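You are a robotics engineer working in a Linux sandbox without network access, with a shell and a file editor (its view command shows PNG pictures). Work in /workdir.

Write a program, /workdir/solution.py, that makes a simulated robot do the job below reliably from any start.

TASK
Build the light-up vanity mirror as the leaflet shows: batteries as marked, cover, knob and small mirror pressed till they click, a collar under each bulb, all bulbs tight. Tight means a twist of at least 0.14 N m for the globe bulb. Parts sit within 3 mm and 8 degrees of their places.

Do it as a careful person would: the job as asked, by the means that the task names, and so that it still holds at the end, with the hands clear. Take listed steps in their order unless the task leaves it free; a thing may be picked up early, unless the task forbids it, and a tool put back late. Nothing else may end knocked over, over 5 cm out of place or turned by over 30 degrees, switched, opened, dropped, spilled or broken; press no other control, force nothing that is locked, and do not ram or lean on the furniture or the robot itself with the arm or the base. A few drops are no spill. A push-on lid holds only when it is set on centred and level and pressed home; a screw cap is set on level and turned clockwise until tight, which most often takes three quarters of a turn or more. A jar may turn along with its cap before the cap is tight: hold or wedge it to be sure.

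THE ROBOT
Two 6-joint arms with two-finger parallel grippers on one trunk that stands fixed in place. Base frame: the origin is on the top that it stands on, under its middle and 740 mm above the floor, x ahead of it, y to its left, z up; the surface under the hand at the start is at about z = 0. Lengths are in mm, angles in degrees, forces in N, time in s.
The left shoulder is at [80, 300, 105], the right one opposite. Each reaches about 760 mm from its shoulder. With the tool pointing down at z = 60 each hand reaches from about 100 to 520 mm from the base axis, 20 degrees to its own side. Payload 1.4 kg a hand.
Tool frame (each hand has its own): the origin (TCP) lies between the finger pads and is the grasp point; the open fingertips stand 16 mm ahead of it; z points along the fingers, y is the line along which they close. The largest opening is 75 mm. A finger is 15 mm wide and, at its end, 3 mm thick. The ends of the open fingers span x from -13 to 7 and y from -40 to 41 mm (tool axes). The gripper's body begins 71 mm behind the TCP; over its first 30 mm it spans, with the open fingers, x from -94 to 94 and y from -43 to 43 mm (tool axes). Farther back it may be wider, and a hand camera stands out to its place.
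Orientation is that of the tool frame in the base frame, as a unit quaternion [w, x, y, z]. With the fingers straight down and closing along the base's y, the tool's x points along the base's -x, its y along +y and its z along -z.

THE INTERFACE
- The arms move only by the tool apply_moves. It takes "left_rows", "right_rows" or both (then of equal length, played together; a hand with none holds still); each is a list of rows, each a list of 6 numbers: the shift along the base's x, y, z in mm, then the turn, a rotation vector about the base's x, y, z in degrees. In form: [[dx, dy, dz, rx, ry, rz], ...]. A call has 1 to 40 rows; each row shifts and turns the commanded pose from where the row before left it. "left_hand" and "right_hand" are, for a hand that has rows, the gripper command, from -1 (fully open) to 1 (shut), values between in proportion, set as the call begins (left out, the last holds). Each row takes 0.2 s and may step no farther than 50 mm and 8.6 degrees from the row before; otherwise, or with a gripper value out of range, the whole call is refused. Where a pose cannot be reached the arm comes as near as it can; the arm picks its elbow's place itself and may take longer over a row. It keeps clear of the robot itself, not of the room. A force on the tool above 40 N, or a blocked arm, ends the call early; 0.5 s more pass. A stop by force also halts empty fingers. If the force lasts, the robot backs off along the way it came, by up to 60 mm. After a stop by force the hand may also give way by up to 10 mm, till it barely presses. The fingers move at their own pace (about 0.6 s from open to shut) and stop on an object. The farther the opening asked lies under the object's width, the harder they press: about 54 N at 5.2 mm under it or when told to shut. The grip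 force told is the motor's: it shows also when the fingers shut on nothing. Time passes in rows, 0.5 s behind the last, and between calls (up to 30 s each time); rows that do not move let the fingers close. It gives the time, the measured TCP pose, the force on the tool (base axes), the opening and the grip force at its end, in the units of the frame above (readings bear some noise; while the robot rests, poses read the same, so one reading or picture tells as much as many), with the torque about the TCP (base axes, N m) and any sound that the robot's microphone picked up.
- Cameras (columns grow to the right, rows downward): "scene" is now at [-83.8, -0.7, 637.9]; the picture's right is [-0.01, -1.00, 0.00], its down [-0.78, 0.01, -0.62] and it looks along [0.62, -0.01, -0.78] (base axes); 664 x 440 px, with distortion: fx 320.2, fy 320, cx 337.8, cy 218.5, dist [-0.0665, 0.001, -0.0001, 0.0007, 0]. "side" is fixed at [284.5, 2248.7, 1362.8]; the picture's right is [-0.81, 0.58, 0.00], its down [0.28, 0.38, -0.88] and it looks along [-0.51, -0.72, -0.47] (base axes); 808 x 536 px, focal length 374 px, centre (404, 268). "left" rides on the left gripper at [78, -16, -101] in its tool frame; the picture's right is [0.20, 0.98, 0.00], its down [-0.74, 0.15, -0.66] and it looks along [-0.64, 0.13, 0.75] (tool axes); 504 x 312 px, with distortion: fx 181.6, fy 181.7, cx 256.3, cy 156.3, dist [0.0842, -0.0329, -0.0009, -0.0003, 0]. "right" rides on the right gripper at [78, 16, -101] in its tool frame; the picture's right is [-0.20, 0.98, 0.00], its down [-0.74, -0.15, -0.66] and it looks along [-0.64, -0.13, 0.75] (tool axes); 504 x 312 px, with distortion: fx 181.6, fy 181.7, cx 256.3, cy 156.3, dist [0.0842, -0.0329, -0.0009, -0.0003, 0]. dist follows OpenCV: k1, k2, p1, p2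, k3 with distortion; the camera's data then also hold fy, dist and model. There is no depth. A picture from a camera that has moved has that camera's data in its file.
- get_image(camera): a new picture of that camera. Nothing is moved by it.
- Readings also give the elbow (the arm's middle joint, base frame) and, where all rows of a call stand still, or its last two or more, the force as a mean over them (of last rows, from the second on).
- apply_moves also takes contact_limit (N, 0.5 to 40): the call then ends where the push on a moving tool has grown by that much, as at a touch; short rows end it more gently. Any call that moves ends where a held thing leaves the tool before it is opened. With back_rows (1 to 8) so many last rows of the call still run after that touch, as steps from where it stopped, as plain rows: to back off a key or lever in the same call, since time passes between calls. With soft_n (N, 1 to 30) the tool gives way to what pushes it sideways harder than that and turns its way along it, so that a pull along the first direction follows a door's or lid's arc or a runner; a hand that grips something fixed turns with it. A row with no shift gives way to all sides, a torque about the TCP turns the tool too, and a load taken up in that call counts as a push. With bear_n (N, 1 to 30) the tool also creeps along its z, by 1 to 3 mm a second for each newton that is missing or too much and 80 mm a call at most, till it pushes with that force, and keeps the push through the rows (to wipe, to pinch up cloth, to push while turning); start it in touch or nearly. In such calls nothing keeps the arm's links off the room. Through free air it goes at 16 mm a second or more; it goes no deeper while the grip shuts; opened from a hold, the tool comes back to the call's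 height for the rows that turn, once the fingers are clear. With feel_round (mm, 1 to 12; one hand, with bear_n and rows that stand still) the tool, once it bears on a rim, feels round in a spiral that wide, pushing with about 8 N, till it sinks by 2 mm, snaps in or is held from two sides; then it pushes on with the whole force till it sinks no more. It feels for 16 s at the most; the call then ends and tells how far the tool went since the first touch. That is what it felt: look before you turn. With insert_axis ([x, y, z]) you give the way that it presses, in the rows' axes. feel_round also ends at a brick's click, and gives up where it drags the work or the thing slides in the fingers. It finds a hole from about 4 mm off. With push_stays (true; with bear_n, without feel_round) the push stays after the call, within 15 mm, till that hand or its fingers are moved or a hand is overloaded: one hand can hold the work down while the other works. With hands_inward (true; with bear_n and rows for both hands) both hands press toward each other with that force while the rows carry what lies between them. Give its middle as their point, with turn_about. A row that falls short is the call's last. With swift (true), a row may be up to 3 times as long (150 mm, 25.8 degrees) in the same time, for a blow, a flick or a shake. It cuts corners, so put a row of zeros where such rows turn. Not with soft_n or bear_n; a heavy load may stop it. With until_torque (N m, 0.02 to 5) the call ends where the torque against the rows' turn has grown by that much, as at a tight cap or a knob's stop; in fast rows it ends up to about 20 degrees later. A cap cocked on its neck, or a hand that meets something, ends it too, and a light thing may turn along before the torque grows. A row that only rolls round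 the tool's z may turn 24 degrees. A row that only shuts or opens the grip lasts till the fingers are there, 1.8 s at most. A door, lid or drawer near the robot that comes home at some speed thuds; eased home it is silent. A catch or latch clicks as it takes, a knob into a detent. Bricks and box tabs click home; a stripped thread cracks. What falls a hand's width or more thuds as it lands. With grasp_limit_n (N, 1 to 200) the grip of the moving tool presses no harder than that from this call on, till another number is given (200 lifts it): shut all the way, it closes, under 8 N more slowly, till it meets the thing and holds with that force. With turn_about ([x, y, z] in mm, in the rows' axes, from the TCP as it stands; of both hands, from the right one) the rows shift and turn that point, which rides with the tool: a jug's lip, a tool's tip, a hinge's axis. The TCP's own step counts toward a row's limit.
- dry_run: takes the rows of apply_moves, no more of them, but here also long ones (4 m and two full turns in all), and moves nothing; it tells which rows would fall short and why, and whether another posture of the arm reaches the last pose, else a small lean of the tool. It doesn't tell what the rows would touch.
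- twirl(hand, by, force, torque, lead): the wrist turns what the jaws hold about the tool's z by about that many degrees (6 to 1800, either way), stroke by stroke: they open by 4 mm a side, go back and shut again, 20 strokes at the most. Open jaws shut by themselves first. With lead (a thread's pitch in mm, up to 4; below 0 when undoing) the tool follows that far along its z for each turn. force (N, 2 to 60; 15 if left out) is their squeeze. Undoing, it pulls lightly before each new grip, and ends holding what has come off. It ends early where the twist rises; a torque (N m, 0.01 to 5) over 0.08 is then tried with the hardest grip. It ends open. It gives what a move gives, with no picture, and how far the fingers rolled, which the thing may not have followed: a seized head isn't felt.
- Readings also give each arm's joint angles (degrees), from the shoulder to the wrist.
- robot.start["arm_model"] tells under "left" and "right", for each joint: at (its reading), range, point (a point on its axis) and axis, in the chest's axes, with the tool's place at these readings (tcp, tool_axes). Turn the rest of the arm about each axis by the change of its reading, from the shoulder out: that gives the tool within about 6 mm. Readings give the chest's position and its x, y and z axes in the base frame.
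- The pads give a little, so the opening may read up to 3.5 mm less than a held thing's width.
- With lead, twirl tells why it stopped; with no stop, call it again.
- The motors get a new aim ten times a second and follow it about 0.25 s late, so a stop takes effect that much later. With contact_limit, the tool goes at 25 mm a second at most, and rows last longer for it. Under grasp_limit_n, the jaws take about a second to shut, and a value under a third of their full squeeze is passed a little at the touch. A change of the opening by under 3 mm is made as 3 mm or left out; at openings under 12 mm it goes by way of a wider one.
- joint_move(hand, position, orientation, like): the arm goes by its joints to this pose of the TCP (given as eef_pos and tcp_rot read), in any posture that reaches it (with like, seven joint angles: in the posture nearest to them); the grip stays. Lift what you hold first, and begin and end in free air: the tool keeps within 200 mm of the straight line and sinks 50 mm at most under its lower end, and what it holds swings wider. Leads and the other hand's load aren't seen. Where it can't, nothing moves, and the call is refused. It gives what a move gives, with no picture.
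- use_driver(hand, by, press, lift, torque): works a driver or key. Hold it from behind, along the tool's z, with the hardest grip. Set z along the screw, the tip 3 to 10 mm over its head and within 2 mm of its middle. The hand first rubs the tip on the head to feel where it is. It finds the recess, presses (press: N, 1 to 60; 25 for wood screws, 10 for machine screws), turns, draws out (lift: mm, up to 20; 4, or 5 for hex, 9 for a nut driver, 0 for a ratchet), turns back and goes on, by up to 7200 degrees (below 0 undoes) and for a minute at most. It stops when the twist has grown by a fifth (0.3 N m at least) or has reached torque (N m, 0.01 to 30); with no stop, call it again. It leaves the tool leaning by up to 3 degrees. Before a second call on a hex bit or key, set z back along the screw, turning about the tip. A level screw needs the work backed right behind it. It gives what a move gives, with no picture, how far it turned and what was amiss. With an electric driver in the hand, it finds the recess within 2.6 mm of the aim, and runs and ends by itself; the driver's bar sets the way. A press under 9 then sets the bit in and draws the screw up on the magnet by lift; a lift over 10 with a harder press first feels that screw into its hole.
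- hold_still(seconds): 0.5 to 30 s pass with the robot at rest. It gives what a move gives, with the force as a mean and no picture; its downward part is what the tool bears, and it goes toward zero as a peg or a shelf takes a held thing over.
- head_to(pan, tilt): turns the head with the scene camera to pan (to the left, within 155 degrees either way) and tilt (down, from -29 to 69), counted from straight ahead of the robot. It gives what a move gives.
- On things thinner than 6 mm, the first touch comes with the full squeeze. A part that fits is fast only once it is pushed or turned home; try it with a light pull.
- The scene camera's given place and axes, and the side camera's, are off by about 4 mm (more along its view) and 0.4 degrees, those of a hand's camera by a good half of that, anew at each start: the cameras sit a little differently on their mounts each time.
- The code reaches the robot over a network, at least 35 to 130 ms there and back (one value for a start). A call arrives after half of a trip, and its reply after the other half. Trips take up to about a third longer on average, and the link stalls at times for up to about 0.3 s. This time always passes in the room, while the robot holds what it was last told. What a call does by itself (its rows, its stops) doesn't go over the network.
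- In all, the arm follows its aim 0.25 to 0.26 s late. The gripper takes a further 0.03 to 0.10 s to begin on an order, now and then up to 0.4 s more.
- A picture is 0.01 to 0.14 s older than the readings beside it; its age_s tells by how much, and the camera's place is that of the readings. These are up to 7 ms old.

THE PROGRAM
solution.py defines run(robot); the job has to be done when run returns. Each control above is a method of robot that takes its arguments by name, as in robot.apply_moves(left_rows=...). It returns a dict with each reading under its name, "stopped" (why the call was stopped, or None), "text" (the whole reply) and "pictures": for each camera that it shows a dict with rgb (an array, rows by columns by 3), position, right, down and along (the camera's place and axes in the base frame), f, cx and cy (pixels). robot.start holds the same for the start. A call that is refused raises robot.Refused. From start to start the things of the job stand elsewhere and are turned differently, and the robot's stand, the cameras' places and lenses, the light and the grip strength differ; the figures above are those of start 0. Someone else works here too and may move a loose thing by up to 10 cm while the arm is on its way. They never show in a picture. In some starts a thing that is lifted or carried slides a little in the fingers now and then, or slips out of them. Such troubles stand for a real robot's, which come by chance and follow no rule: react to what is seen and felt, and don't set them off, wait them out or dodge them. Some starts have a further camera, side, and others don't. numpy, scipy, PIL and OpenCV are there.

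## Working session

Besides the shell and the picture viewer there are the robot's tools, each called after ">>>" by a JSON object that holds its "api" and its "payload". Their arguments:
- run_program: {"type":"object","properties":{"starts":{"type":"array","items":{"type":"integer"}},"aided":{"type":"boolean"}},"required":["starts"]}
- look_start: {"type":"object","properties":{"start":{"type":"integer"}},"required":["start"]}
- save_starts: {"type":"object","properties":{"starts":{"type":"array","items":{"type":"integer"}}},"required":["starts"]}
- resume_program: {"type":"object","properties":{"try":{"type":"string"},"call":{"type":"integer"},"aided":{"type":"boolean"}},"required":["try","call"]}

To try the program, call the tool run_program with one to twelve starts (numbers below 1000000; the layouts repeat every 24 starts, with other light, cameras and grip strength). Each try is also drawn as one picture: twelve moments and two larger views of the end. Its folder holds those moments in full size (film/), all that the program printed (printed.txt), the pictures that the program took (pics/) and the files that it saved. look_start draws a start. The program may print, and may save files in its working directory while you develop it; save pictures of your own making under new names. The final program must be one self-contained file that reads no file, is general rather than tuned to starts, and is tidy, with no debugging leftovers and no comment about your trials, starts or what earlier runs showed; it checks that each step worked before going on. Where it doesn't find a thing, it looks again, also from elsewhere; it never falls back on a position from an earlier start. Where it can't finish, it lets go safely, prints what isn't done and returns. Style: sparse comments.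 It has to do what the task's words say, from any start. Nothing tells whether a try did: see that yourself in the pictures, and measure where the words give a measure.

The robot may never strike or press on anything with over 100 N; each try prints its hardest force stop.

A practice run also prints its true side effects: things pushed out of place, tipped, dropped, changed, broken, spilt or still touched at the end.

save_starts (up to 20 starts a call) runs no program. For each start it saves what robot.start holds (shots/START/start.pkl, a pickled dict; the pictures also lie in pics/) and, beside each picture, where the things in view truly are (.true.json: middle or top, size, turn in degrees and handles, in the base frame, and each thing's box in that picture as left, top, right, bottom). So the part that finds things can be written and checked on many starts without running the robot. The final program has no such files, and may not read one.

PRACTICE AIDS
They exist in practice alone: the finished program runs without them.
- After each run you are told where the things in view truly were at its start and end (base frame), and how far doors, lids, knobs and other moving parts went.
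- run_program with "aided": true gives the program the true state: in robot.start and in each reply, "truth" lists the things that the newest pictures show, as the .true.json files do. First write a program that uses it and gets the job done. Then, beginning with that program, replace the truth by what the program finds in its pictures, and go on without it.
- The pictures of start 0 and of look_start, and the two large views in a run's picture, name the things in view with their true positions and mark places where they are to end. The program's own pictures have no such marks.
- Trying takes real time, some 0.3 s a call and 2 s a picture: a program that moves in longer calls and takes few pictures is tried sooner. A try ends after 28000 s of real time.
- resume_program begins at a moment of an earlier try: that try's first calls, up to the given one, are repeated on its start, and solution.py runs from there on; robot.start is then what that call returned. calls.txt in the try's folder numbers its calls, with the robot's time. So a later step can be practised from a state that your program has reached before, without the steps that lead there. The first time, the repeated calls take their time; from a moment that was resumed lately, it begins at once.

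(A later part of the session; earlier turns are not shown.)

```bash
cd /workdir && wc -l src/*.py && cat src/h_hands.py
```

```text
   136 src/a_geom.py
   166 src/b_arm.py
   150 src/c_room.py
   224 src/d_sight.py
   163 src/e_parts.py
   142 src/e_pfind.py
   331 src/f_bench.py
   102 src/f_find.py
   154 src/g_plan.py
   371 src/h_hands.py
   182 src/i_job.py
  2121 total


# ------------------------------------------------------- taking and setting down

class Handler(Planner):
    def grip(self, arm, opening, force=200):
        arm.send([arm.command], grasp_limit_n=force, **{f'{arm.name}_hand': 1 - min(75, opening) / 37.5})

    def go(self, arm, T, step=14, **options):
        path = arm.straight(T)
        if arm.margin(path).min() < -3:
            raise Trouble('out of reach')
        return arm.glide(path, step, rest=1, **options)

    def above(self, arm, T, height, lift=away, ease=0):
        """Joint angles as near to this height over T as the arm reaches; ease trades height for margin."""
        heights = np.linspace(height, 10, 16)
        a = arm.solve(np.array([lift(T, h) for h in heights]))
        margin = arm.margin(a)
        if margin.max() < 1:
            raise Trouble('out of reach')
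        return a[np.where(margin > 1, heights + ease * np.minimum(margin, 9), 0).argmax()]

    def rise(self, arm, height, lift=away, step=10):
        arm.learn(self.go(arm, arm.tool(self.above(arm, arm.tool(), height, lift)), step))

    def holds(self, arm):
        return abs(arm.opening - arm.held.grasp.width) < 2.5 + .05 * arm.held.grasp.width

    def weigh(self, arm, view, clear=True):
        """Fit where the held part sits in the hand; it may have slid down or turned between the pads."""
        part, near = arm.held, copy.copy(view)
        if not self.holds(arm):
            raise Trouble(f'the {part.name} slipped out')
        near.T, down = arm.mount(), -arm.tool()[2, :3] * [1, 0, 1]
        ray = unit(part.guess[:3, 3] - near.T[:3, 3])
        spread = np.diag([1, 1.3, 1, 2, part.wobble, 2]) ** 2
        spread[:3, :3] += 1.5 ** 2 * np.outer(ray, ray) + 3 ** 2 * np.outer(down, down)
        fits = [fit_part(part, part.T, [near], part.guess, spread, (4, 3, 2, 2))]
        if clear:
            shifts = np.array([k * down + x * X for k in range(-3, 13) for x in (-2, 0, 2)])
            spins = np.outer([0, 3, -3, 6, -6, 10, -10, 15, -15, 21, -21, 28, -28, 36, -36], Y)
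            fits += [fit_part(part, T, [near], pose(part.guess[:3, 3], T[:3, :3]), spread, (3, 2, 2))
                     for T in promising(part, part.guess, near, shifts, spins)]

        def merit(fit):
            step = gap(fit[0], part.guess)
            return fit[1] - .02 * np.sqrt(step @ np.linalg.solve(spread, step))
        part.T, share = max(fits, key=merit)
        if clear and part.stem and share < .52:
            fits = [fit_part(part, T, [near], T, (1, 1, 1, 4, 4, 4), (4, 3, 2)) for T in swivels(part.T, near)]
            fits = [fit for fit in fits if fit[1] > max(.48, share + .08)] or [(part.T, share)]
            part.T = max(fits, key=lambda fit: fit[1] - .001 * angle(fit[0][:3, 2], part.guess[:3, 2]))[0]
        if clear:
            part.guess = part.T

    def spot(self, part, view):
        """Make sure that the part lies about where it was thought to, and follow it."""
        before, score, others = part.T, part.score, [p for p in self.parts if p is not part and not p.holder]
        view.block(p.spheres(None) for p in others if p.score > .5 and not p.overlaps(part))
        if view.shows(part.outline(before, view.T[:3, 3])[0]).mean() < .4:
            return
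        self.examine(part, [view], (5, 3, 2))
        rivals = self.detect(before[:3, 3] + spots((-25, 0, 25), (-25, 0, 25), 0), [view], [type(part)])
        for T in neck_poses(part.T[:3, 3], [view], self.ground()) if part.stem else ():
            rivals.append(Bulb(T))
            self.examine(rivals[-1], [view], (5, 3, 2))
        for rival in rivals:
            if rival.score > part.score + .06 and not any(map(rival.overlaps, others)):
                part.T, part.score = rival.T, rival.score
        if part.score < min(.45, .17 + .1 * part.failures):
            # A part that was missed here and then found again only lies in the hand's shadow.
            if any(norm(p - before[:3, 3]) < 15 for p in self.missed):
                part.T, part.score = before, score
                return
            self.missed.append(before[:3, 3])
            self.mislay(part, before)
            raise Trouble(f'the {part.name} is gone')
        twins = part.T @ part.twins
        part.T = twins[np.einsum('kij,ij->k', twins[:, :3, :3], before[:3, :3]).argmax()]
        change = gap(part.T, before)
        if norm(change[:3]) > 16 + 20 * view.vagueness() or norm(change[3:]) > 18:
            raise Trouble(f'the {part.name} lies otherwise')

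    def mislay(self, part, T):
        self.parts.remove(part)
        self.suspects.append(T[:3, 3])

    def pinch(self, arm, part, grasp):
        """Shut on the part, and not on the rails that it may lie between."""
        T = part.T @ grasp.T
        for attempt in range(7):
            self.go(arm, T, 7)
            short = gap(arm.tool(), T)[2]
            if short > 4:
                self.snags.append(T)
                self.go(arm, away(T, short + 5), 6)
                if attempt > 2 or short > 25:
                    break
                T = raised(part.T @ grasp.T, 1.5 + 1.5 * attempt) @ pose(self.random.uniform(-2.5, 2.5) * Y)
                continue
            self.grip(arm, 0, 8)
            extra = arm.opening - grasp.width
            if -.06 * grasp.width < extra < 2.5:
                return self.grip(arm, 0, part.grip)
            self.grip(arm, grasp.spread)
            if not isinstance(part, Battery):
                break
            T = raised(T, 2 if extra > 0 else -2.5)
            self.go(arm, away(T, 8), 6)
        self.suspects.append(part.T[:3, 3])
        raise Trouble(f'no hold on the {part.name}')

    def pick(self, arm, part, grasp):
        self.park(self.other(arm))
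        arm.resync()
        self.travel(arm, self.above(arm, part.T @ grasp.T, 85, ease=3))
        self.grip(arm, grasp.spread)
        self.spot(part, self.look(arm))
        arm.learn(self.go(arm, arm.tool(self.above(arm, part.T @ grasp.T, 28))))
        self.spot(part, self.look(arm))
        self.pinch(arm, part, grasp)
        part.grasp = grasp
        part.origin, part.T = (part.T, arm.tool()), inv(arm.tool()) @ part.T
        part.T[1, 3] = 0
        part.guess, part.holder, arm.held = part.T, arm, part
        self.rise(arm, 35, raised)
        self.weigh(arm, self.look(arm))

    def let_go(self, arm):
        part = arm.held
        arm.send([arm.aim(arm.angles())] * 2)
        self.grip(arm, arm.opening + 3.5)
        self.grip(arm, arm.opening + 6)
        part.T, part.holder, arm.held = arm.tool() @ part.T, None, None

    def lay(self, arm, goal):
        part = arm.held
        tool = goal @ inv(part.T)
        self.travel(arm, self.above(arm, tool, 25, raised))
        part.origin = goal, tool
        self.weigh(arm, self.look(arm))
        if norm(gap(tool @ part.T, goal)[3:]) > 30:
            raise Trouble(f'the {part.name} has turned in the fingers')
        self.go(arm, raised(goal, -.5) @ inv(part.T), 5)
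        self.let_go(arm)
        part.T = goal
        self.rise(arm, 45, step=8)

    def put_back(self, arm):
        part, (place, tool) = arm.held, arm.held.origin
        lowest = lambda T: (carried(T, part.balls) @ [0, 0, 1, -1]).min()
        self.travel(arm, self.above(arm, tool, 35, raised))
        self.go(arm, raised(tool, lowest(place) - lowest(tool @ part.T) + .5), 5)
        self.let_go(arm)
        self.suspects.append(place[:3, 3])
        self.rise(arm, 45, step=8)

    def drag(self, part):
        """Draw a part that can't be grasped to a handier spot, with the shut fingertips on top of it."""
        arm = self.nearest(part.T)
        if self.face(arm, part.T[:3, 3], (150, 350)):
            self.spot(part, self.look(arm))
        arm, T, shift = self.drag_plan(part)
        self.park(self.other(arm))
        self.suspects += [part.T[:3, 3], part.T[:3, 3] + shift]
        self.grip(arm, 0, 20)
        arm.resync()
        self.travel(arm, self.above(arm, T, 30))
        self.go(arm, raised(T, -1), 6)
        for end in (T, pose(shift) @ T):
            self.go(arm, raised(end, -1), 7, push=-3.5 * Z)
        self.rise(arm, 45)
        self.grip(arm, 60)

    def sight(self, arm, clear=True):
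        """Look at the frame and the held part, and note how far off the arm's own idea is."""
        view = self.look(arm)
        if view.local is None and clear and view.quality[1] > 40:
            self.doubt(4, 1.5)
            if not self.register(view, 5):
                self.register(view, 14)
        if view.local is not None or clear:
            arm.fix = view.T @ inv(arm.tool() @ arm.mount())
        if arm.held:
            self.weigh(arm, view, clear)
        return view

    def reframe(self):
        """Look at the whole frame from one side after another, until its place is beyond doubt."""
        near, seen = self.nearest(self.frame()), False
        for arm in (near, near, self.other(near)) * 2:
            if self.face(arm, self.frame()[:3, 3] + 30 * Z + self.random.normal(0, 20, 3), (300, 420), 50):
                view = self.look(arm)
                if not view.sure or view.quality[0] < .6 * view.quality[1]:
                    self.doubt(8, 2)
                    if not self.register(view):
                        self.find_frame(view)
                if view.sure:
                    return
                seen = seen or view.local is not None
        if not seen:
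            raise Trouble('the mirror frame is not to be seen')

    def hover(self, arm, T, height, lift=away):
        """Go above a tool pose in the frame's axes; look from farther off if the frame can't be made out there."""
        for attempt in range(2):
            if attempt:
                self.reframe()
                self.park(self.other(arm))
            self.travel(arm, self.above(arm, self.frame() @ T, height, lift))
            view = self.sight(arm)
            if view.local is not None or view.quality[1] <= 40:
                return

    def seen(self, arm):
        """The held part's pose in the frame's axes."""
        return inv(self.frame()) @ arm.fix @ arm.tool() @ arm.held.T

    def tool_for(self, arm, wanted):
        return inv(arm.fix) @ self.frame() @ wanted @ inv(arm.held.T)

    def peck(self, arm, aim):
        """Hover over the aim, then come down by the shoulder alone so that no other joint slips."""
        miss = np.zeros(3)
        for _ in range(6):
            a = arm.solve(self.tool_for(arm, pose(-.3 * miss - arm.bias) @ aim))
            if arm.margin(a) < -1:
                raise Trouble('out of reach')
            way = self.frame()[:3, :3].T @ jacobian(a)[:3, 1]
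            swing = np.eye(6)[1] / -way[2]
            arm.glide([a - 4.5 * swing], 3, rest=1)
            miss = gap(self.seen(arm), aim)[:3]
            miss, height = miss - way * miss[2] / way[2], miss[2]
            arm.bias = np.clip(arm.bias + .2 * miss, -5, 5)
            if norm(miss) < .9:
                break
        arm.glide([arm.angles() + (height + 7.5) * swing], 2.5, rest=1)

    def depth(self, arm):
        """Look how far the held part's highest end is above its lodging."""
        self.sight(arm, False)
        part, T = arm.held, self.seen(arm)
        return T[2, 3] + part.span * abs(T[2, 0]) - part.lodge

    def sink(self, arm, goal, offset, bias):
        """Follow the part down past the rim; tells whether it is lodged."""
        part = arm.held
        for attempt in range(3):
            self.go(arm, self.tool_for(arm, pose(offset + (part.lodge - part.seat - 2) * Z) @ goal), 3, push=-2 * Z)
            height, T = self.depth(arm) - max(0, bias), self.seen(arm)
            offset, drop = gap(T, goal)[:3] * [1, 1, 0], part.rim - part.lodge
            if not part.stem or norm(offset) > 8 or height > drop - 1.5:
                return height < drop / 2 and norm(offset) < 8
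            if height < 2.2 + .4 * attempt and norm(offset) < 4.5:
                return True
            # The thread's tip is in the socket's mouth, so the globe's offset tells how the bulb leans.
            tip = np.degrees(np.cross(T[:3, 2], unit(offset + part.stem * Z)))
            part.T = part.guess = part.T @ inv(T) @ moved(T, np.r_[0, 0, 0, tip])
            offset = 0 * offset
        return False

    def insert(self, arm, goal):
        """Lower the held part into its seat, trying wherever it most likely is until it passes the rim."""
        part, arm.bias = arm.held, np.zeros(3)
        top = raised(goal, part.rim - part.seat)
        self.hover(arm, top @ inv(part.T), 22, raised)
        arm.learn(self.go(arm, self.tool_for(arm, raised(top, 9)), 6))
        eye = inv(self.frame()) @ self.sight(arm, False).T
        ray, ahead = unit((self.seen(arm) - eye)[:3, 3]), np.cross((self.seen(arm) @ inv(part.T))[:3, 1], Z)
        doubt = 1.7 ** 2 * np.outer(ray, ray) + (part.stem / 22) ** 2 * np.outer(ahead, ahead) + .7 ** 2 * np.eye(3)
        mean, grid = np.zeros(3), spots(*[np.arange(-7, 7.1, .5)] * 2, 0)
        fits = lambda offsets: np.exp(-norm((offsets @ goal[:3, :3])[..., :2] / part.slack, axis=-1) ** 4)
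        near, untried, levels, blocked = fits(grid[:, None] - grid), np.ones(len(grid)), [], 0
        for attempt in range(20):
            d = (grid - mean)[:, :2]
            aim = grid[(near @ (untried * (1 + (d @ np.linalg.inv(doubt[:2, :2]) * d).sum(1) / 4) ** -3)).argmax()]
            self.peck(arm, pose(aim + mean[2] * Z) @ top)
            landed = gap(self.seen(arm), top)[:3]
            blocked += landed[2] > 7 or norm((landed - aim)[:2]) > 9
            if blocked > 2:
                self.suspects.append((self.frame() @ goal)[:3, 3])
                raise Trouble(f'something is in the way of the {part.name}')
            if landed[2] < np.percentile(levels or [-.5], 70) - 1.5:
                if self.sink(arm, goal, landed * [1, 1, 0], mean[2]):
                    break
                slope = self.seen(arm)[:3, 0]
                if isinstance(part, Cover) and abs(slope[2]) > .025:
                    untried[(grid - landed * [1, 1, 0]) @ slope * np.sign(slope[2]) < 1.5] *= .3
                self.go(arm, self.tool_for(arm, pose(landed * [1, 1, 0] + 5 * Z) @ top), 4)
            else:
                if not levels:
                    gain = doubt[2] / (doubt[2, 2] + .6 ** 2)
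                    mean, doubt = gain * np.clip(landed[2], -1.5, 4), doubt - np.outer(gain, doubt[2])
                levels.append(landed[2])
            untried *= (1 - .7 * fits(grid - landed)) * (1 - .3 * fits(grid - aim))
            if attempt % 5 == 4:
                self.go(arm, self.tool_for(arm, raised(top, 12)), 6)
                arm.resync()
                self.sight(arm)
        else:
            raise Trouble(f'the {part.name} does not go in')
        if self.lean(part, self.seen(arm)) > 9 + part.stem / 8:
            raise Trouble(f'the {part.name} has turned in the fingers')

    def lean(self, part, T):
        return abs(90 - angle(T[:3, 0], Z)) if isinstance(part, Battery) else angle(T[:3, 2], Z)

    def press(self, arm):
        """Push down harder and harder until it clicks."""
        force = 6
        while force < 32 and not arm.clicked:
            force += 4.5
            arm.send([arm.aim(arm.angles(), 0, -f * Z) for f in (force - 2, force, force)])
        arm.send([arm.aim(arm.angles(), 0, -f * Z) for f in (force / 2, 0)])

    def tap(self, arm, part):
        """Press a part with the shut fingertips; tells whether it clicked."""
        spin, tilt = combinations(range(0, 360, 15), (0, 12, -12, 24, -24))
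        T = (self.frame() @ pose((*part.place[:2, 3], part.lodge + part.half))
             @ turn(Z, spin) @ turn(Y, tilt) @ DOWN @ pose((-2, 0, -16)))
        cost = self.rate(arm, part, T, 0, 20) + .05 * norm(np.nan_to_num(arm.solve(T)) - arm.angles(), axis=1)
        arm.clicked = False
        if np.isfinite(cost.min()):
            T = T[cost.argmin()]
            self.grip(arm, 0, 20)
            arm.resync()
            self.travel(arm, self.above(arm, T, 14, raised))
            self.go(arm, raised(T, -2), 4)
            self.press(arm)
            self.rise(arm, 45, raised)
            self.grip(arm, 60)
        return arm.clicked

    def stroke(self, arm, T):
        """Sweep through the poses; gives the twist that the wrist holds at the end."""
        a = arm.solve(inv(arm.fix) @ T)
        if arm.margin(a).min() < -3:
            raise Trouble('out of reach')
        arm.glide(a, rest=1)
        return arm.reply[f'{arm.name}_wrist_torque'][2]

    def screw(self, part):
        """Turn the bulb in until the pinching pads slip at a twist well over the one asked."""
        (merit, G), arm = max(((self.sweep_plan(arm, part), arm) for arm in self.arms), key=lambda o: o[0][0])
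        if G is None:
            raise Trouble('no room to turn the bulb')
        poses = lambda count=len(G): self.frame() @ part.sitting() @ G[(len(G) - count) // 2:][:count]
        self.park(self.other(arm))
        arm.resync()
        self.grip(arm, 54)
        self.hover(arm, part.sitting() @ G[0], 50)
        self.go(arm, inv(arm.fix) @ poses()[0], 8)
        idle, force, firm = np.clip(self.stroke(arm, poses()), 0, .08), 19, 0
        while firm < 2 and part.turned < 1.6 * THREAD:
            count = min(len(G), max(8, (THREAD - part.turned) // 5 + 1))
            if count > 8:
                self.sight(arm, False)
            back = norm((inv(arm.fix) @ poses() - arm.tool())[:, :3, :3], axis=(1, 2)).argmin()
            self.stroke(arm, poses()[(len(G) - count) // 2:back + 1][::-1])
            self.grip(arm, 0, force)
            if abs(arm.opening - part.width) > 4:
                raise Trouble('no hold on the bulb')
            part.turned += 5 * (count - 1)
            twist = self.stroke(arm, poses(count)) - idle
            firm = firm + 1 if twist > 1.3 * TIGHT and part.turned > THREAD else 0
            if not firm and part.turned > 1.15 * THREAD:
                force = min(30, 1.1 * force)
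            self.grip(arm, 52)
        self.rise(arm, 50, step=8)
        return firm == 2
```

```bash
cd /workdir && cat src/i_job.py src/b_arm.py
```

```text
# ----------------------------------------------------------------- the job

class Seat:
    def __init__(self, kind, xy, yaw=0):
        self.kind, self.T = kind, pose((*xy, kind.seat)) @ turn(Z, yaw)
        self.part = self.arm = None

    def done(self):
        return self.part is not None and self.part.fast


class Assembly(Handler):
    def prepare(self):
        views = self.calibrate()
        self.scan(self.cells(), views)
        plus = [('red', sign, spots((-1.5, 0, 1.5), sign * np.array([17, 18.5, 20]), 31)) for sign in (1, -1)]
        ends = colour_scores(plus, self.frame() @ pose([(*xy, 0) for xy in BAYS]), views)
        self.seats = ([Seat(Battery, xy, 90 if end > 0 else -90) for xy, end in zip(BAYS, ends)]
                      + [Seat(Cover, HOLDER, 90), Seat(Knob, SHAFT), Seat(Mirror, PEG)]
                      + [Seat(kind, xy) for kind in (Collar, Bulb) for xy in SOCKETS])

    def choose(self, seat):
        """The next carry for this seat, and whether it ends there."""
        parts, goal = [p for p in self.loose() if isinstance(p, seat.kind)], self.frame() @ seat.T
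        if not parts:
            self.search_all()
            raise Trouble(f'no {seat.kind.name} was in sight')
        for part in parts:
            part.T = self.grounded(part)
        price = lambda plan: plan.cost + 12 * plan.part.failures + 150 * max(0, .5 - plan.part.score)
        direct = min((self.direct_plan(p, p.T, goal) for p in parts), key=price)
        parts.sort(key=lambda p: norm((p.T - goal)[:3, 3]) + 200 * p.failures - 500 * p.score)
        if direct.cost > 36 or direct.part.failures > 1:
            for part in parts:
                relay = self.relay_plan(part, goal)
                if price(relay) + 4 < price(direct):
                    return relay, False
        if direct.grasp is None:
            for part in parts:
                part.failures += 1
            if parts[0].failures > 1:
                self.drag(parts[0])
            raise Trouble(f'no {seat.kind.name} could be taken')
        return direct, True

    def search_all(self):
        """Look the mat over again, and the table round it every second time."""
        self.searches, self.surveyed = self.searches + 1, False
        self.scan(self.cells(True, 0 if self.searches % 2 else 225))

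    def confirm(self, arm, part):
        """Look whether the part is in its seat, from other sides too before denying it."""
        for attempt in range(3):
            if not attempt or self.face(arm, part.T[:3, 3] + self.random.normal(0, 10, 3), (150, 260), 45):
                view = self.sight(arm, False)
                T, share = fit_part(type(part)(part.T), part.T, [view], part.T, (2, 2, 1.5, 4, 4, 4), (4, 2, 2))
                miss, ray = gap(T, part.T)[:3], unit(T[:3, 3] - view.T[:3, 3])
                if share > .33 and norm(miss - .6 * ray * (ray @ miss)) < 3 and self.lean(part, T) < 8:
                    return True
        return False

    def fit(self, plan, seat):
        arm, part = plan.arm, plan.part
        before = self.frame()
        self.pick(arm, part, plan.grasp)
        goal, arm.clicked = inv(before) @ self.adapted(plan, before @ seat.T @ part.alike()), False
        for _ in range(3):
            self.insert(arm, goal)
            if part.clicks and norm(part.T[:3, 3]) < 30:
                self.press(arm)
            if arm.clicked or not part.clicks or self.depth(arm) < (part.rim - part.lodge) / 2 + 1:
                break
            self.rise(arm, 25, raised)
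        else:
            raise Trouble(f'the {part.name} does not stay in')
        self.let_go(arm)
        seat.part, seat.arm, part.place, part.fast, part.turned = part, arm, goal, arm.clicked, 0
        part.T = self.frame() @ part.sitting()
        self.doubt(.4, .15)
        self.rise(arm, 45, step=8)

    def secure(self, seat):
        """Press or turn the part home, unless it has clicked; what stays loose is taken up anew."""
        arm, part = seat.arm, seat.part
        there = part.fast or self.confirm(arm, part)
        if there and not part.fast:
            if isinstance(part, Bulb):
                part.fast = self.screw(part)
            else:
                part.fast = not part.clicks or self.tap(arm, part) or self.tap(arm, part)
        if part.fast:
            return
        part.failures += 1
        if part.turned > THREAD and there:
            part.turned = THREAD
        elif not part.turned or part.failures > 3:
            seat.part, part.place = None, None
            self.suspects += [] if there else [part.T[:3, 3]]
        raise Trouble(f'the {part.name} is not home')

    def free_hands(self):
        """Lift the hands, and put back what they hold."""
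        for arm in self.arms:
            part = arm.held
            if part and not self.holds(arm):
                arm.held = None
                self.mislay(part, arm.tool())
            elif not part and arm.tool()[2, 3] < 140:
                self.grip(arm, arm.opening + 12)
            if arm.tool()[2, 3] < 140:
                with contextlib.suppress(Trouble):
                    self.rise(arm, 45, raised)
            arm.resync()
            if arm.held:
                self.put_back(arm)

    def recover(self):
        self.free_hands()
        self.reframe()
        if self.suspects:
            cells = self.cells(True)
            near = norm(cells[:, None, :2] - np.array(self.suspects)[:, :2], axis=2).min(1) < 150
            if near.any():
                self.scan(cells[near])
            self.suspects = []

    def fill(self, seat):
        shaken, troubles, self.searches = False, 0, 0
        for _ in range(32):
            plan = None
            try:
                if shaken:
                    self.recover()
                    if troubles % 5 == 0 and not seat.part:
                        self.search_all()
                shaken = False
                if seat.part:
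                    return self.secure(seat)
                plan, final = self.choose(seat)
                if final:
                    self.fit(plan, seat)
                else:
                    self.pick(plan.arm, plan.part, plan.grasp)
                    self.lay(plan.arm, self.adapted(plan, plan.goal @ plan.part.twins[::3]))
            except self.mishaps as trouble:
                print(f'trying again: {trouble}')
                shaken, troubles = True, troubles + 1
                if plan:
                    plan.part.failures += 1
        raise Trouble(f'the {seat.kind.name} could not be fitted')

    def persist(self, step):
        for attempt in range(4):
            try:
                if attempt:
                    self.free_hands()
                return step()
            except self.mishaps as trouble:
                print(f'trying again: {trouble}')
        raise Trouble('the robot is stuck')

    def finish(self):
        self.free_hands()
        for arm in self.arms:
            self.park(arm)


def run(robot):
    job = Assembly(robot)
    try:
        job.persist(job.unfold)
        job.persist(job.prepare)
        for seat in job.seats:
            job.fill(seat)
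        print('the mirror is built')
    except Trouble as trouble:
        missing = ', '.join(seat.kind.name for seat in job.seats if not seat.done())
        print(f'{trouble}; not fitted: {missing or "any part"}')
    with contextlib.suppress(Trouble):
        job.persist(job.finish)


# -------------------------------------------------------------------- arms

STIFFNESS = np.radians([80, 80, 80, 10, 10, 10])
FRICTION = np.array([.26, .22, .22, .5, .4, .4])
HOME = np.array([0, -25, 5, 70, 0, 0.])
# Joint offsets, compliance, backlash, base shift, base tilt, camera shift, camera turn.
ERROR_MEAN = np.r_[[0] * 6, [.05] * 3, [.23] * 3, [.14] * 6, 0, 0, 0, 0, -.7, [0] * 6]
ERROR_SD = np.r_[[1.5] * 6, [.022] * 3, [.05] * 3, [.045] * 6, 8, 3, 2, .25, .45, [2] * 3, [.18] * 3]


def stretch(a):
    """From 0 to 1 as the elbow straightens, where the readings grow less reliable."""
    return np.maximum(0, -32 - a[..., 2]) / 44


class Trouble(Exception):
    pass


class Arm:
    """One arm. Angles and poses are true ones, corrected by the estimated errors."""

    def __init__(self, robot, name, errors):
        self.robot, self.name, self.errors = robot, name, errors
        side = 1 if name == 'right' else -1
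        self.signs = np.array([side, 1, 1, 1, -side, side])
        model, chest = robot.start['arm_model'][name], robot.start['chest position']
        self.foot = pose(np.add(model['point'][0], chest) * [1, 1, 0])
        shot = robot.start['pictures'][name]
        eye = pose(shot['position'], Rotation.from_matrix(
            np.c_[shot['right'], shot['down'], shot['along']]).as_matrix())
        self.lens = [shot[k] for k in ('f', 'fy', 'cx', 'cy', 'dist')]
        self.size, self.white = shot['rgb'].shape[:2], np.full(3, 200, np.float32)
        self.home = HOME - [25 * side, 0, 0, 0, 0, 0]
        self.held, self.fix, self.bias, self.clicked = None, np.eye(4), np.zeros(3), False
        self.drag = np.c_[FRICTION, np.zeros(6)]
        self.drag_doubt = np.tile(np.diag([.12, .25]) ** 2, (6, 1, 1))
        self.take(robot.start)
        self.command = self.read.copy()
        self.given_mount = inv(self.foot @ forward(self.read)) @ eye

    def take(self, reply):
        self.reply = reply
        get = lambda key: np.array(reply[f'{self.name}_{key}'], float)
        a = (get('joint angles')[[0, 1, 3, 4, 5, 6]] - [0, 0, 90, 0, 90, 0]) * self.signs
        T = pose(get('eef_pos'), Rotation.from_quat(np.roll(get('tcp_rot'), -1)).as_matrix())
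        J = jacobian(a)
        self.read = a + np.linalg.solve(J.T @ J + np.eye(6), J.T @ gap(T, self.foot @ forward(a)))
        self.opening = float(get('opening'))
        heard = str(reply.get('heard'))
        self.clicked = 'snap' in heard or 'click' in heard or self.clicked and 'pop' not in heard

    def twist(self, torque, errors):
        slack = np.tanh(torque / [.33, .33, .33, .11, .11, .11])
        return errors[:6] + errors[6:12] * torque + errors[12:18] * slack

    def base(self, errors=None):
        errors = self.errors if errors is None else errors
        return moved(self.foot, np.r_[errors[18:23], 0])

    def mount(self, errors=None):
        errors = self.errors if errors is None else errors
        return moved(self.given_mount, errors[23:29])

    def state(self):
        """Read angles and the torque that the joints carry."""
        return self.read, weight_torque(self.read + self.errors[:6]) - self.effort()

    def effort(self):
        """The motors' torque beyond the weight. A stretched elbow strays from its command unloaded."""
        lead = self.command - self.read - self.drag[:, 1]
        stray = (lead[2] - np.clip(lead[2], -.5, .5)) * (self.read[2] < -30)
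        return STIFFNESS * (lead - stray * np.array([0, -.49, 1, -.51, 0, 0]))

    def angles(self):
        read, torque = self.state()
        return read + self.twist(torque, self.errors)

    def tool(self, a=None):
        return self.base() @ forward(self.angles() if a is None else a)

    def camera(self, state, errors):
        a = state[0] + self.twist(state[1], errors)
        return self.base(errors) @ forward(a) @ self.mount(errors)

    def solve(self, T):
        return inverse(inv(self.base()) @ T)

    def margin(self, a):
        read = a - self.errors[:6]
        return np.nan_to_num(np.minimum(read - LOW, HIGH - read).min(-1), nan=-99)

    def aim(self, a, lead=0, push=None):
        """The command that holds the joints at a against friction and an outer force."""
        effort = STIFFNESS * lead
        if push is not None:
            effort = effort + np.degrees(jacobian(a)[:3].T @ push) / 1000
        command = a - self.twist(weight_torque(a) - effort, self.errors) + effort / STIFFNESS + self.drag[:, 1]
        return np.clip(command, LOW + .3, HIGH - .3)

    def send(self, commands, **options):
        rows = []
        for command in commands:
            row = gap(forward(command), forward(self.command))
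            parts = int(max(norm(row[:3]) / 49.5, norm(row[3:]) / 8.5)) + 1
            rows += [(row / parts).tolist()] * parts
            self.command = command
        for i in range(0, len(rows), 40):
            self.take(self.robot.apply_moves(**{f'{self.name}_rows': rows[i:i + 40]}, **options))
            if self.reply['stopped'] or any('out of reach' in key for key in self.reply):
                self.command = self.read.copy()
                if self.reply['stopped'] or abs(np.array(rows)).max() > 1e-3:
                    raise Trouble(f'the {self.name} arm was stopped: {self.reply["stopped"] or "out of reach"}')
                self.resync()

    def resync(self):
        """Set the commanded pose anew; rows only shift it, and a stop of either arm alters it."""
        T = self.foot @ forward(self.command)
        with contextlib.suppress(self.robot.Refused):
            self.take(self.robot.joint_move(
                hand=self.name, position=T[:3, 3].tolist(), like=list(self.reply[f'{self.name}_joint angles']),
                orientation=np.roll(Rotation.from_matrix(T[:3, :3]).as_quat(), 1).tolist()))

    def friction(self, a):
        return self.drag[:, 0] + .05 * abs(weight_torque(a))

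    def learn(self, motion):
        """Update each moving joint's friction and sag from how far it trails in free air."""
        surprise = self.effort() / STIFFNESS - np.sign(motion[-1]) * self.friction(self.read)
        self.drag[:, 1] *= .97
        steady = (abs(motion[-1]) > .06) & (abs(motion[-3:].sum(0)) > .7)
        for j in np.flatnonzero(steady & (abs(surprise) < .9) & (self.read[2] > -35)):
            h, P = np.array([np.sign(motion[-1, j]), 1]), self.drag_doubt[j] + np.diag([.01, .03]) ** 2
            gain = P @ h / (h @ P @ h + .14 ** 2)
            self.drag[j] += gain * surprise[j]
            self.drag_doubt[j] = P - np.outer(gain, h @ P)

    def glide(self, route, step=32, spin=7, push=None, rest=0, **options):
        """Pass through joint angles, slowing at the end and leading the friction."""
        route = np.vstack([self.angles(), route])
        T = forward(route)
        sizes = [max(norm(g[:3]) / step, norm(g[3:]) / spin, abs(d).max() / spin)
                 for g, d in zip(map(gap, T[1:], T), np.diff(route, axis=0))]
        marks = np.r_[0, np.cumsum(np.maximum(sizes, 1e-6))]
        total = marks[-1]
        count = int(np.ceil(total + (2 if total > 2 else 0)))
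        while True:
            speed = np.minimum(np.minimum(np.arange(count) + .8, np.arange(count, 0, -1) - .5), 2.2)
            at = np.cumsum(speed) / speed.sum() * total
            path = np.array([np.interp(at, marks, column) for column in route.T]).T
            motion = np.diff(np.vstack([route[0], path]), axis=0)
            leads = self.friction(path[-1]) * np.clip(motion / .03, -1, 1)
            commands = [self.aim(a, lead, push) for a, lead in zip(path, leads)]
            T = forward([self.command] + commands)
            if all(norm(g[:3]) < 49 and norm(g[3:]) < 8.5 for g in map(gap, T[1:], T)):
                self.send(commands + commands[-1:] * rest, **options)
                return motion
            count += 1 + count // 8

    def straight(self, T, start=None):
        start = self.tool() if start is None else start
        g = gap(T, start)
        count = int(max(norm(g[:3]) / 12, norm(g[3:]) / 5)) + 1
        return self.solve(np.array([moved(start, g * k / count) for k in range(1, count + 1)]))
```

```bash
cd /workdir && cat src/g_plan.py; cat src/e_parts.py
```

```text
# ---------------------------------------------------------- choosing a grasp

Plan = collections.namedtuple('Plan', 'cost arm part grasp goal')


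def away(T, height):
    """Tool poses raised within the plane between the fingers."""
    y = T[..., :3, 1]
    return pose(height * unit(Z - y[..., 2:] * y)) @ T


class Planner(Bench):
    def rate(self, arm, part, T, opening, rise):
        """The cost of putting the tool at each pose from above; infinite where it can't."""
        cost = np.full(len(T), np.inf)
        a, above = arm.solve(T), arm.solve(away(T, rise))
        margin = np.minimum(arm.margin(a), arm.margin(above))
        ok = (margin > 2.5) & (T[:, 2, 2] < -.45)
        if not ok.any():
            return cost
        other = self.other(arm)
        solids = self.solids(None, [part]) + self.arm_solids(other, other.home)
        near = [s for s in solids if s.distance(T[ok][:, :3, 3]).min() < 330]
        floors, things = [s for s in near if s.floor], [s for s in near if not s.floor]
        hand = hand_balls(arm, opening)
        low, high = body_balls(arm, a[ok], hand), body_balls(arm, above[ok], hand)
        fingers = np.arange(2 * len(FINGER)) + low.shape[1] - len(hand)
        room = np.minimum(clearance(low, things, table=False), clearance(high, things, table=False))
        body = np.minimum(clearance(np.delete(low, fingers, 1), floors + things), inner_room(a[ok], hand))
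        tips = clearance(low[:, fingers], floors)
        penalty = (40 * np.exp(-room / 2.5) + 40 * np.exp(-body / 5) + 30 * np.exp(-margin[ok] / 5)
                   + .008 * angle(T[ok][:, :3, 2], -Z) ** 2 + .02 * abs(a[ok][:, 5]) + 12 * stretch(a[ok]))
        aside = np.min([clearance(low[:, fingers] + [*d, 0], floors) for d in 3.5 * circle(4)], 0)
        bulk = low[:, -len(hand):][:, hand[:, 2] < -20]
        penalty += 18 * (aside < 0) - np.minimum(0, clearance(bulk, clutter(self.board), table=False))
        for snag in self.snags:
            skew = 90 - abs(90 - angle(T[ok][:, :3, 1], snag[:3, 1]))
            penalty += 45 * np.exp(-(norm((T[ok] - snag)[:, :3, 3], axis=1) / 18) ** 2 - (skew / 20) ** 2)
        cost[ok] = np.where((room > 1 - 2.5 * min(2, part.failures)) & (body > 3) & (tips > .5), penalty, np.inf)
        return cost

    def outlook(self, arm, T):
        """A cost for seeing little of the frame from these tool poses."""
        p = apply(inv(T @ arm.mount()) @ self.frame(), PROBES[::3])
        x, y = p[..., 0] / p[..., 2], p[..., 1] / p[..., 2]
        seen = (p[..., 2] > 30) & (abs(x) < 1.25) & (abs(y) < .8) & ((y < -.2) | (abs(x) > .55))
        return 25 * np.exp(-seen.sum(-1) / 12)

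    def carry_plan(self, arm, part, start, goals, later=None):
        """The cheapest grasp to take the part at start and set it at one of the goals.

        later is what each goal will cost afterwards; without it the goals are on the frame.
        """
        options = []
        for family in part.grasps(later is None):
            cost = family.cost + self.rate(arm, part, start @ family.T, family.spread, 30)
            cost += self.random.uniform(0, 8 * part.failures, len(cost))
            options += [family._replace(T=G, cost=c) for G, c in zip(family.T, cost) if c < np.inf]
        best, known = Plan(np.inf, arm, part, None, None), {}
        for grasp in sorted(options, key=lambda grasp: grasp.cost):
            if grasp.cost + (0 if later is None else later.min()) >= best.cost:
                break
            T = goals @ grasp.T
            keys = [t.tobytes() for t in (T + 1e-7).round(2) + 0]
            if any(key not in known for key in keys):
                cost = self.rate(arm, part, T, grasp.width + 8, 22)
                known.update(zip(keys, cost + (self.outlook(arm, T) if later is None else later)))
            cost = grasp.cost + np.array([known[key] for key in keys])
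            if cost.min() < best.cost:
                best = Plan(cost.min(), arm, part, grasp, goals[cost.argmin()])
        return best

    def adapted(self, plan, goals):
        """The goal to head for, now that it is known how the part sits in the hand."""
        arm, part = plan.arm, plan.part
        goals = np.concatenate([plan.goal[None], goals])
        T = goals @ inv(part.T)
        cost = self.rate(arm, part, raised(T, 3), arm.opening + 8, 20) + self.outlook(arm, T)
        if arm.margin(arm.solve(raised(T[0], np.array([0, 22])))).min() > 1:
            cost[0] = min(cost[0] - 10, 99 if norm(gap(part.T, inv(plan.grasp.T))[3:]) < 9 else np.inf)
        if np.isinf(cost.min()):
            raise Trouble(f'the {part.name} sits badly in the fingers')
        return goals[cost.argmin()]

    def direct_plan(self, part, start, goal):
        arms = [arm for arm in self.arms if max(norm((T - arm.foot)[:2, 3]) for T in (start, goal)) < 720]
        plans = [self.carry_plan(arm, part, start, goal @ part.alike()) for arm in arms]
        return min(plans + [Plan(np.inf, None, part, None, None)], key=lambda plan: plan.cost)

    def free_spots(self, part, arms):
        """Poses in which the part can lie for a while, handy for these arms."""
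        points = apply(self.board, spots(range(-280, 181, 20), range(-420, 421, 20), 0))
        points[:, 2] = self.floor(points)
        things = [s for s in self.solids(None, [part]) if not s.floor] + frame_solids(self.frame())[:1]
        room = clearance(np.c_[points + 25 * Z, 0 * points[:, 0] + 35][:, None], things, False)
        merit = 2 * room - sum(abs(norm(points - arm.foot[:3, 3], axis=1) - 290) for arm in arms)
        poses = []
        for i in peaks(np.where((room > 8) & (points[:, 0] > 90), merit + 1e3, 0), points, 45, 30, 0):
            T = pose(points[i]) @ part.rests()
            balls = carried(T, part.balls)
            level = (self.floor(balls[:, None, :, :3] + 22 * circle(4)[:, None]) == points[i, 2]).all((1, 2))
            poses.append(T[level & (clearance(balls, things, False) > 16)])
        return np.concatenate([T for T in poses if len(T)][:5] + [np.zeros((0, 4, 4))])

    def relay_plan(self, part, goal):
        """The cheapest way to lay the part down where it is easier to take to the goal."""
        arm, alike = self.nearest(part.T), part.alike()
        rests = self.free_spots(part, (arm, self.nearest(goal)))
        later = np.array([self.direct_plan(part, T, goal).cost for T in rests])
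        keep = np.argsort(later)[:14]
        if not np.isfinite(later).any():
            return Plan(np.inf, arm, part, None, None)
        return self.carry_plan(arm, part, part.T, (rests[keep, None] @ alike).reshape(-1, 4, 4),
                               np.repeat(later[keep], len(alike)))

    def drag_plan(self, part):
        """An arm, a pose of its shut fingertips on the part, and a shift to a handier spot."""
        arm = self.nearest(part.T)
        balls, foot = part.spheres(None), arm.foot[:3, 3]
        points = [part.T[:3, 3] + 4 * Z] if isinstance(part, Collar) else []
        points += sorted(balls[:, :3] + balls[:, 3:] * Z, key=lambda p: norm(p - foot) - 9 * p[2])[:3]
        things = [s for s in self.solids(None, [part]) if not s.floor] + frame_solids(self.frame())[:1]
        shifts = np.vstack([length * circle(18) for length in (55, 110)])
        room = np.array([clearance(carried(pose(k * shifts), balls), things, False) for k in (.2, .4, .6, .8, 1)])
        toll = (.3 * abs(norm(part.T[:3, 3] + shifts - foot, axis=1) - 330) - 3 * np.minimum(room.min(0), 3)
                - np.minimum(room[-1], 25) + self.random.uniform(0, 2 * part.failures, len(shifts)))
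        spin, pitch, roll = combinations(range(-24, 25, 8), range(0, 63, 4), range(-105, 106, 15))
        for point in points:
            T = (pose(point) @ turn(Z, heading(point - foot) + spin) @ turn(Y, -pitch) @ DOWN @ turn(Z, roll)
                 @ pose((-2, 0, -16)))
            first = self.rate(arm, part, T, 0, 12)
            T, first = T[first < np.inf], first[first < np.inf]
            for shift in shifts[np.argsort(toll)[:6]] if len(T) else ():
                cost = first + sum(self.rate(arm, part, pose(k * shift) @ T, 0, 12) for k in (.5, 1))
                if cost.min() < np.inf:
                    return arm, T[cost.argmin()], shift
        raise Trouble(f'the {part.name} is out of reach')

    def sweep_plan(self, arm, part):
        """The best clockwise sweep of the tool round a standing bulb, in the bulb's axes."""
        best = (-np.inf, None)
        for tilt in (0, 9, -9, 17, -17, 25, -25, 33, -33):
            G = turn(Z, np.arange(360, -180, -5)) @ turn(Y, tilt) @ DOWN @ pose((0, 0, -4))
            T = self.frame() @ part.place @ G
            cost = np.maximum(*(self.rate(arm, part, raised(T, h), 54, 20) for h in (0, part.lodge - part.seat)))
            good = (cost - .008 * tilt ** 2 < 15)[1:] & (abs(np.diff(arm.solve(T), axis=0)).max(1) < 11)
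            for start in np.flatnonzero(good[:72]):
                count = np.r_[good[start:start + 32], False].argmin()
                merit = count - cost[start + 1:start + count + 1].mean()
                if count > 5 and merit > best[0]:
                    best = (merit, G[start + 1:start + count + 1])
        return best


# ------------------------------------------------------------------- parts

DOWN = pose(R=np.diag([-1, 1, -1]))


Grasp = collections.namedtuple('Grasp', 'T cost width spread')


def combinations(*ranges):
    return np.array(list(itertools.product(*ranges)), float).T


def ring_of(radius, ball, count):
    return np.c_[radius * circle(count), np.full(count, ball)]


def spots(xs, ys, z):
    return combinations(xs, ys, [z]).T


class Part:
    """T is the pose in the room, or in the tool while held; place is the pose on the frame once fitted.

    seat, lodge and rim are the heights of its middle when home, set in loosely, and first touching.
    """
    turns = np.arange(0, 360, 15)
    tilts = np.array([0, 10, -10, 20, -20, 30, -30, 38, -38, 45, -45])
    grip, count, rings, yaws, wobble, stem, span = 45, 1, (), (0,), 5, 0, 0
    clicks, slack, tips, twins = True, (1, 1), 2.8, turn(Z, range(0, 360, 2))

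    def __init__(self, T):
        self.T, self.holder, self.place, self.score, self.failures = T, None, None, 1, 0
        self.turned, self.fast = 0, False

    def sitting(self):
        """The pose on the frame as far as it has been pressed or turned home."""
        return raised(self.place, (self.lodge - self.seat) * max(0, 1 - self.turned / THREAD - self.fast))

    def solids(self, T=None):
        T = self.T if T is None else T
        return [Solid(T @ s.T, s.half, s.pad, profile=s.profile) for s in self.shape]

    def outline(self, T, eye):
        solids, rows = self.solids(T), []
        for solid in solids:
            p, tangents, outward = solid.outline(eye)
            ray = p + unit(eye - p) * np.arange(-12, 46, 4)[:, None, None]
            clear = np.all([(s.distance(ray) > -.5).all(0) for s in solids if s is not solid] + [p[:, 0] < np.inf], 0)
            rows.append((p[clear], tangents[clear], outward[clear]))
        out, axis = circle(24) @ solids[0].T[:3, :3].T, solids[0].T[:3, 2]
        for radius, height in self.rings:
            p = T[:3, 3] + radius * out + height * axis
            ray = p + unit(eye - p) * np.arange(3, 40, 4)[:, None, None]
            clear = np.all([(s.distance(ray) > .6).all(0) for s in solids], 0)
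            rows.append((p[clear], np.cross(out, axis)[clear], unit(out + axis * np.sign(height))[clear]))
        return tuple(map(np.vstack, zip(*rows)))

    def spheres(self, tool):
        return carried(tool @ self.T if self.holder else self.T, self.balls)

    def overlaps(self, other):
        return clearance(self.spheres(None), other.solids(), False) < -5

    def alike(self):
        """The turns that leave the part looking the same."""
        return turn(Z, self.turns)

    def rests(self):
        """The ways to lie on a level spot."""
        return pose(self.half * Z) @ turn(Z, [yaw for yaw in self.yaws if yaw % 30 == 0])

    def pinches(self, width, spins, places=(0,), leans=(0,), extra=0):
        spin, tilt, place, lean = combinations(spins, self.tilts, places, leans)
        height = self.tips - self.half + 6 * np.cos(np.radians(tilt)) + 5 * abs(np.sin(np.radians(tilt)))
        G = (pose(np.outer(place, X)) @ turn(X, lean) @ turn(Z, spin) @ pose(np.outer(height, Z))
             @ turn(Y, tilt) @ DOWN @ pose((-2, 0, -10)))
        cost = extra + .012 * tilt ** 2 + .03 * lean ** 2 + .4 * abs(place)
        return [Grasp(G, cost, width, min(75, width + 20)), Grasp(G, cost + 7, width, width + 11)]

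    def grasps(self, final):
        """Families of tool poses in the part's axes; some do only for moving it elsewhere."""
        return self.pinches(self.width, self.turns)


class Battery(Part):
    """Lies along x, with the plus end ahead."""
    name, width, half, seat, lodge, rim = 'battery', 14, 7, 37, 41, 49
    count, yaws, span, slack, tips, twins = 3, range(0, 360, 15), 24, (.8, 2), 5, turn(X, range(-40, 41, 2))
    shape, rings = [lathed((7, -24.6), (7, 23.8), T=turn(Y, 90))], [(7, -24.6), (7, 11), (7, 23.8)]
    balls = beads((-19, 0, 0), (19, 0, 0), 7, 6)
    marks = [('blue', .7, spots((-21, -13, -3, 7.5), (-1, 1), 6)), ('gold', .3, spots((14.5, 21), (-1, 1), 6)),
             ('blue', -.5, spots((-18, -6, 6, 20), (-13, 13), 0)), ('blue', -.3, spots((-29, 14.5), (0,), 6))]

    def alike(self):
        return turn(X, [0, 10, -10, 20, -20, 30, -30])

    def grasps(self, final):
        across = self.pinches(self.width, (0, 180), leans=(0, 10, -10, 20, -20))
        return across if final else across + self.pinches(49.5, (90, 270), extra=10)


class Cover(Part):
    name, width, half, seat, lodge, rim = 'cover', 30, 10, 40, 43, 53
    turns, slack, tips, twins = np.array([0, 180]), (.8, 1.4), 6, turn(Z, [0, 180])
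    yaws, span, shape = range(0, 180, 5), 97, [Solid(pose(), (97.3, 13.8, 9), 1)]
    balls = np.vstack([beads((-89, y, 0), (89, y, 0), 10, 14) for y in (5, -5)])
    marks = [('pink', 1, spots(np.linspace(-92, 92, 9), (-8, 8), 8)),
             ('pink', -.8, spots(np.linspace(-80, 80, 5), (-29, 29), 2)), ('pink', -.2, spots((-110, 110), (0,), 2))]

    def grasps(self, final):
        """The camera should see the end on its own side, which tells the place along the cover best."""
        families = self.pinches(self.width, self.turns, (0, 15, -15, 34, -34, 60, -60, 85, -85))
        ends = apply(inv(families[0].T), [(98, 0, 10), (-98, 0, 10)])[..., 0].max(1)
        return [family._replace(cost=family.cost + final * (22 * (ends > 68) - 12)) for family in families]


class Knob(Part):
    name, width, half, seat, lodge, rim = 'knob', 26, 8, 39, 41, 48
    shape, balls = [lathed((12.4, -8), (12.4, 8))], ring_of(5, 8, 6)
    marks = [('gold', 1, np.vstack([8 * circle(8), 3 * circle(3)]) + 4 * Z), ('gold', -.9, 22 * circle(12))]


class Mirror(Part):
    name, width, half, seat, lodge, rim = 'small mirror', 56, 7, 40, 42, 49
    shape, balls, rings = [lathed((28, -7), (28, 5.8), (24.5, 7))], ring_of(21, 7, 14), [(24.5, 7)]
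    marks = [('pink', 1.3, 26.8 * circle(20) + 5 * Z), ('pink', -1, 15 * circle(8) + 7 * Z),
             ('pink', -.7, 38 * circle(12))]


class Collar(Part):
    name, width, half, seat, lodge, rim = 'collar', 44, 9, 39, 39, 59
    count, clicks, balls = 6, False, ring_of(13, 9, 10)
    shape, rings = [lathed((20.8, -9), (21.8, -4), (21.8, 2), (18.7, 9))], [(11.4, 9), (18.7, 9)]
    marks = [('gold', 1, 17.5 * circle(14) + 7 * Z), ('gold', -.6, 32 * circle(12))]


class Bulb(Part):
    """The origin is the globe's middle, and the thread points down its z."""
    name, width, half, seat, lodge, rim = 'bulb', 40, 20, 78, 86, 93.5
    count, clicks, wobble, stem = 6, False, 2.5, 43
    shape = [Solid(pose(), (0, 0, 0), 20), lathed((12.2, -28), (13.2, -27), (13.2, -14)),
             lathed((2.5, -45.5), (6.5, -41.5), (6.5, -28))]
    balls = np.array([[0, 0, 0, 20], [0, 0, -20, 12], [0, 0, -33, 7], [0, 0, -39, 7.]])
    marks = [('white', 1, np.vstack([9 * circle(6), [(0, 0, 9), (0, 0, -9), (0, 0, -22)]]))]

    def grasps(self, final):
        def family(tilts, skews, station, depth, cost, width, spread):
            spin, tilt, skew = combinations(self.turns, tilts, skews)
            G = (pose(-station * Z) @ turn(Z, spin) @ turn(Y, tilt) @ DOWN @ turn(Z, skew)
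                 @ pose((depth / 6 - 2.5, 0, depth - 16)))
            return Grasp(G, cost + .1 * abs(skew) + final * np.clip(.7 * (tilt + 25), 0, 30), width, spread)

        if final:
            tilts = range(-60, 61, 5)
            return [family(tilts, [0], 0, 12, 0, 40, 60), family(tilts, [0], 0, 7, 7, 40, 50)]
        tilts = [sign * t for t in (0, 30, 47, 60, 74, 88, 102, 116, 130) for sign in (1, -1)]
        return [family(tilts, [0], 0, 12, 0, 40, 60), family(tilts[4:12], (0, 25, -25), 0, 5.5, 7, 40, 49),
                family((74, 88, 102), [0], 36, 4, 12, 12.8, 24), family((74, -104, -116), [0], 25, 3, 12, 25.5, 35)]

    def rests(self):
        return pose(self.half * Z) @ turn(Z, np.arange(0, 360, 30)) @ turn(Y, 73.5)
```

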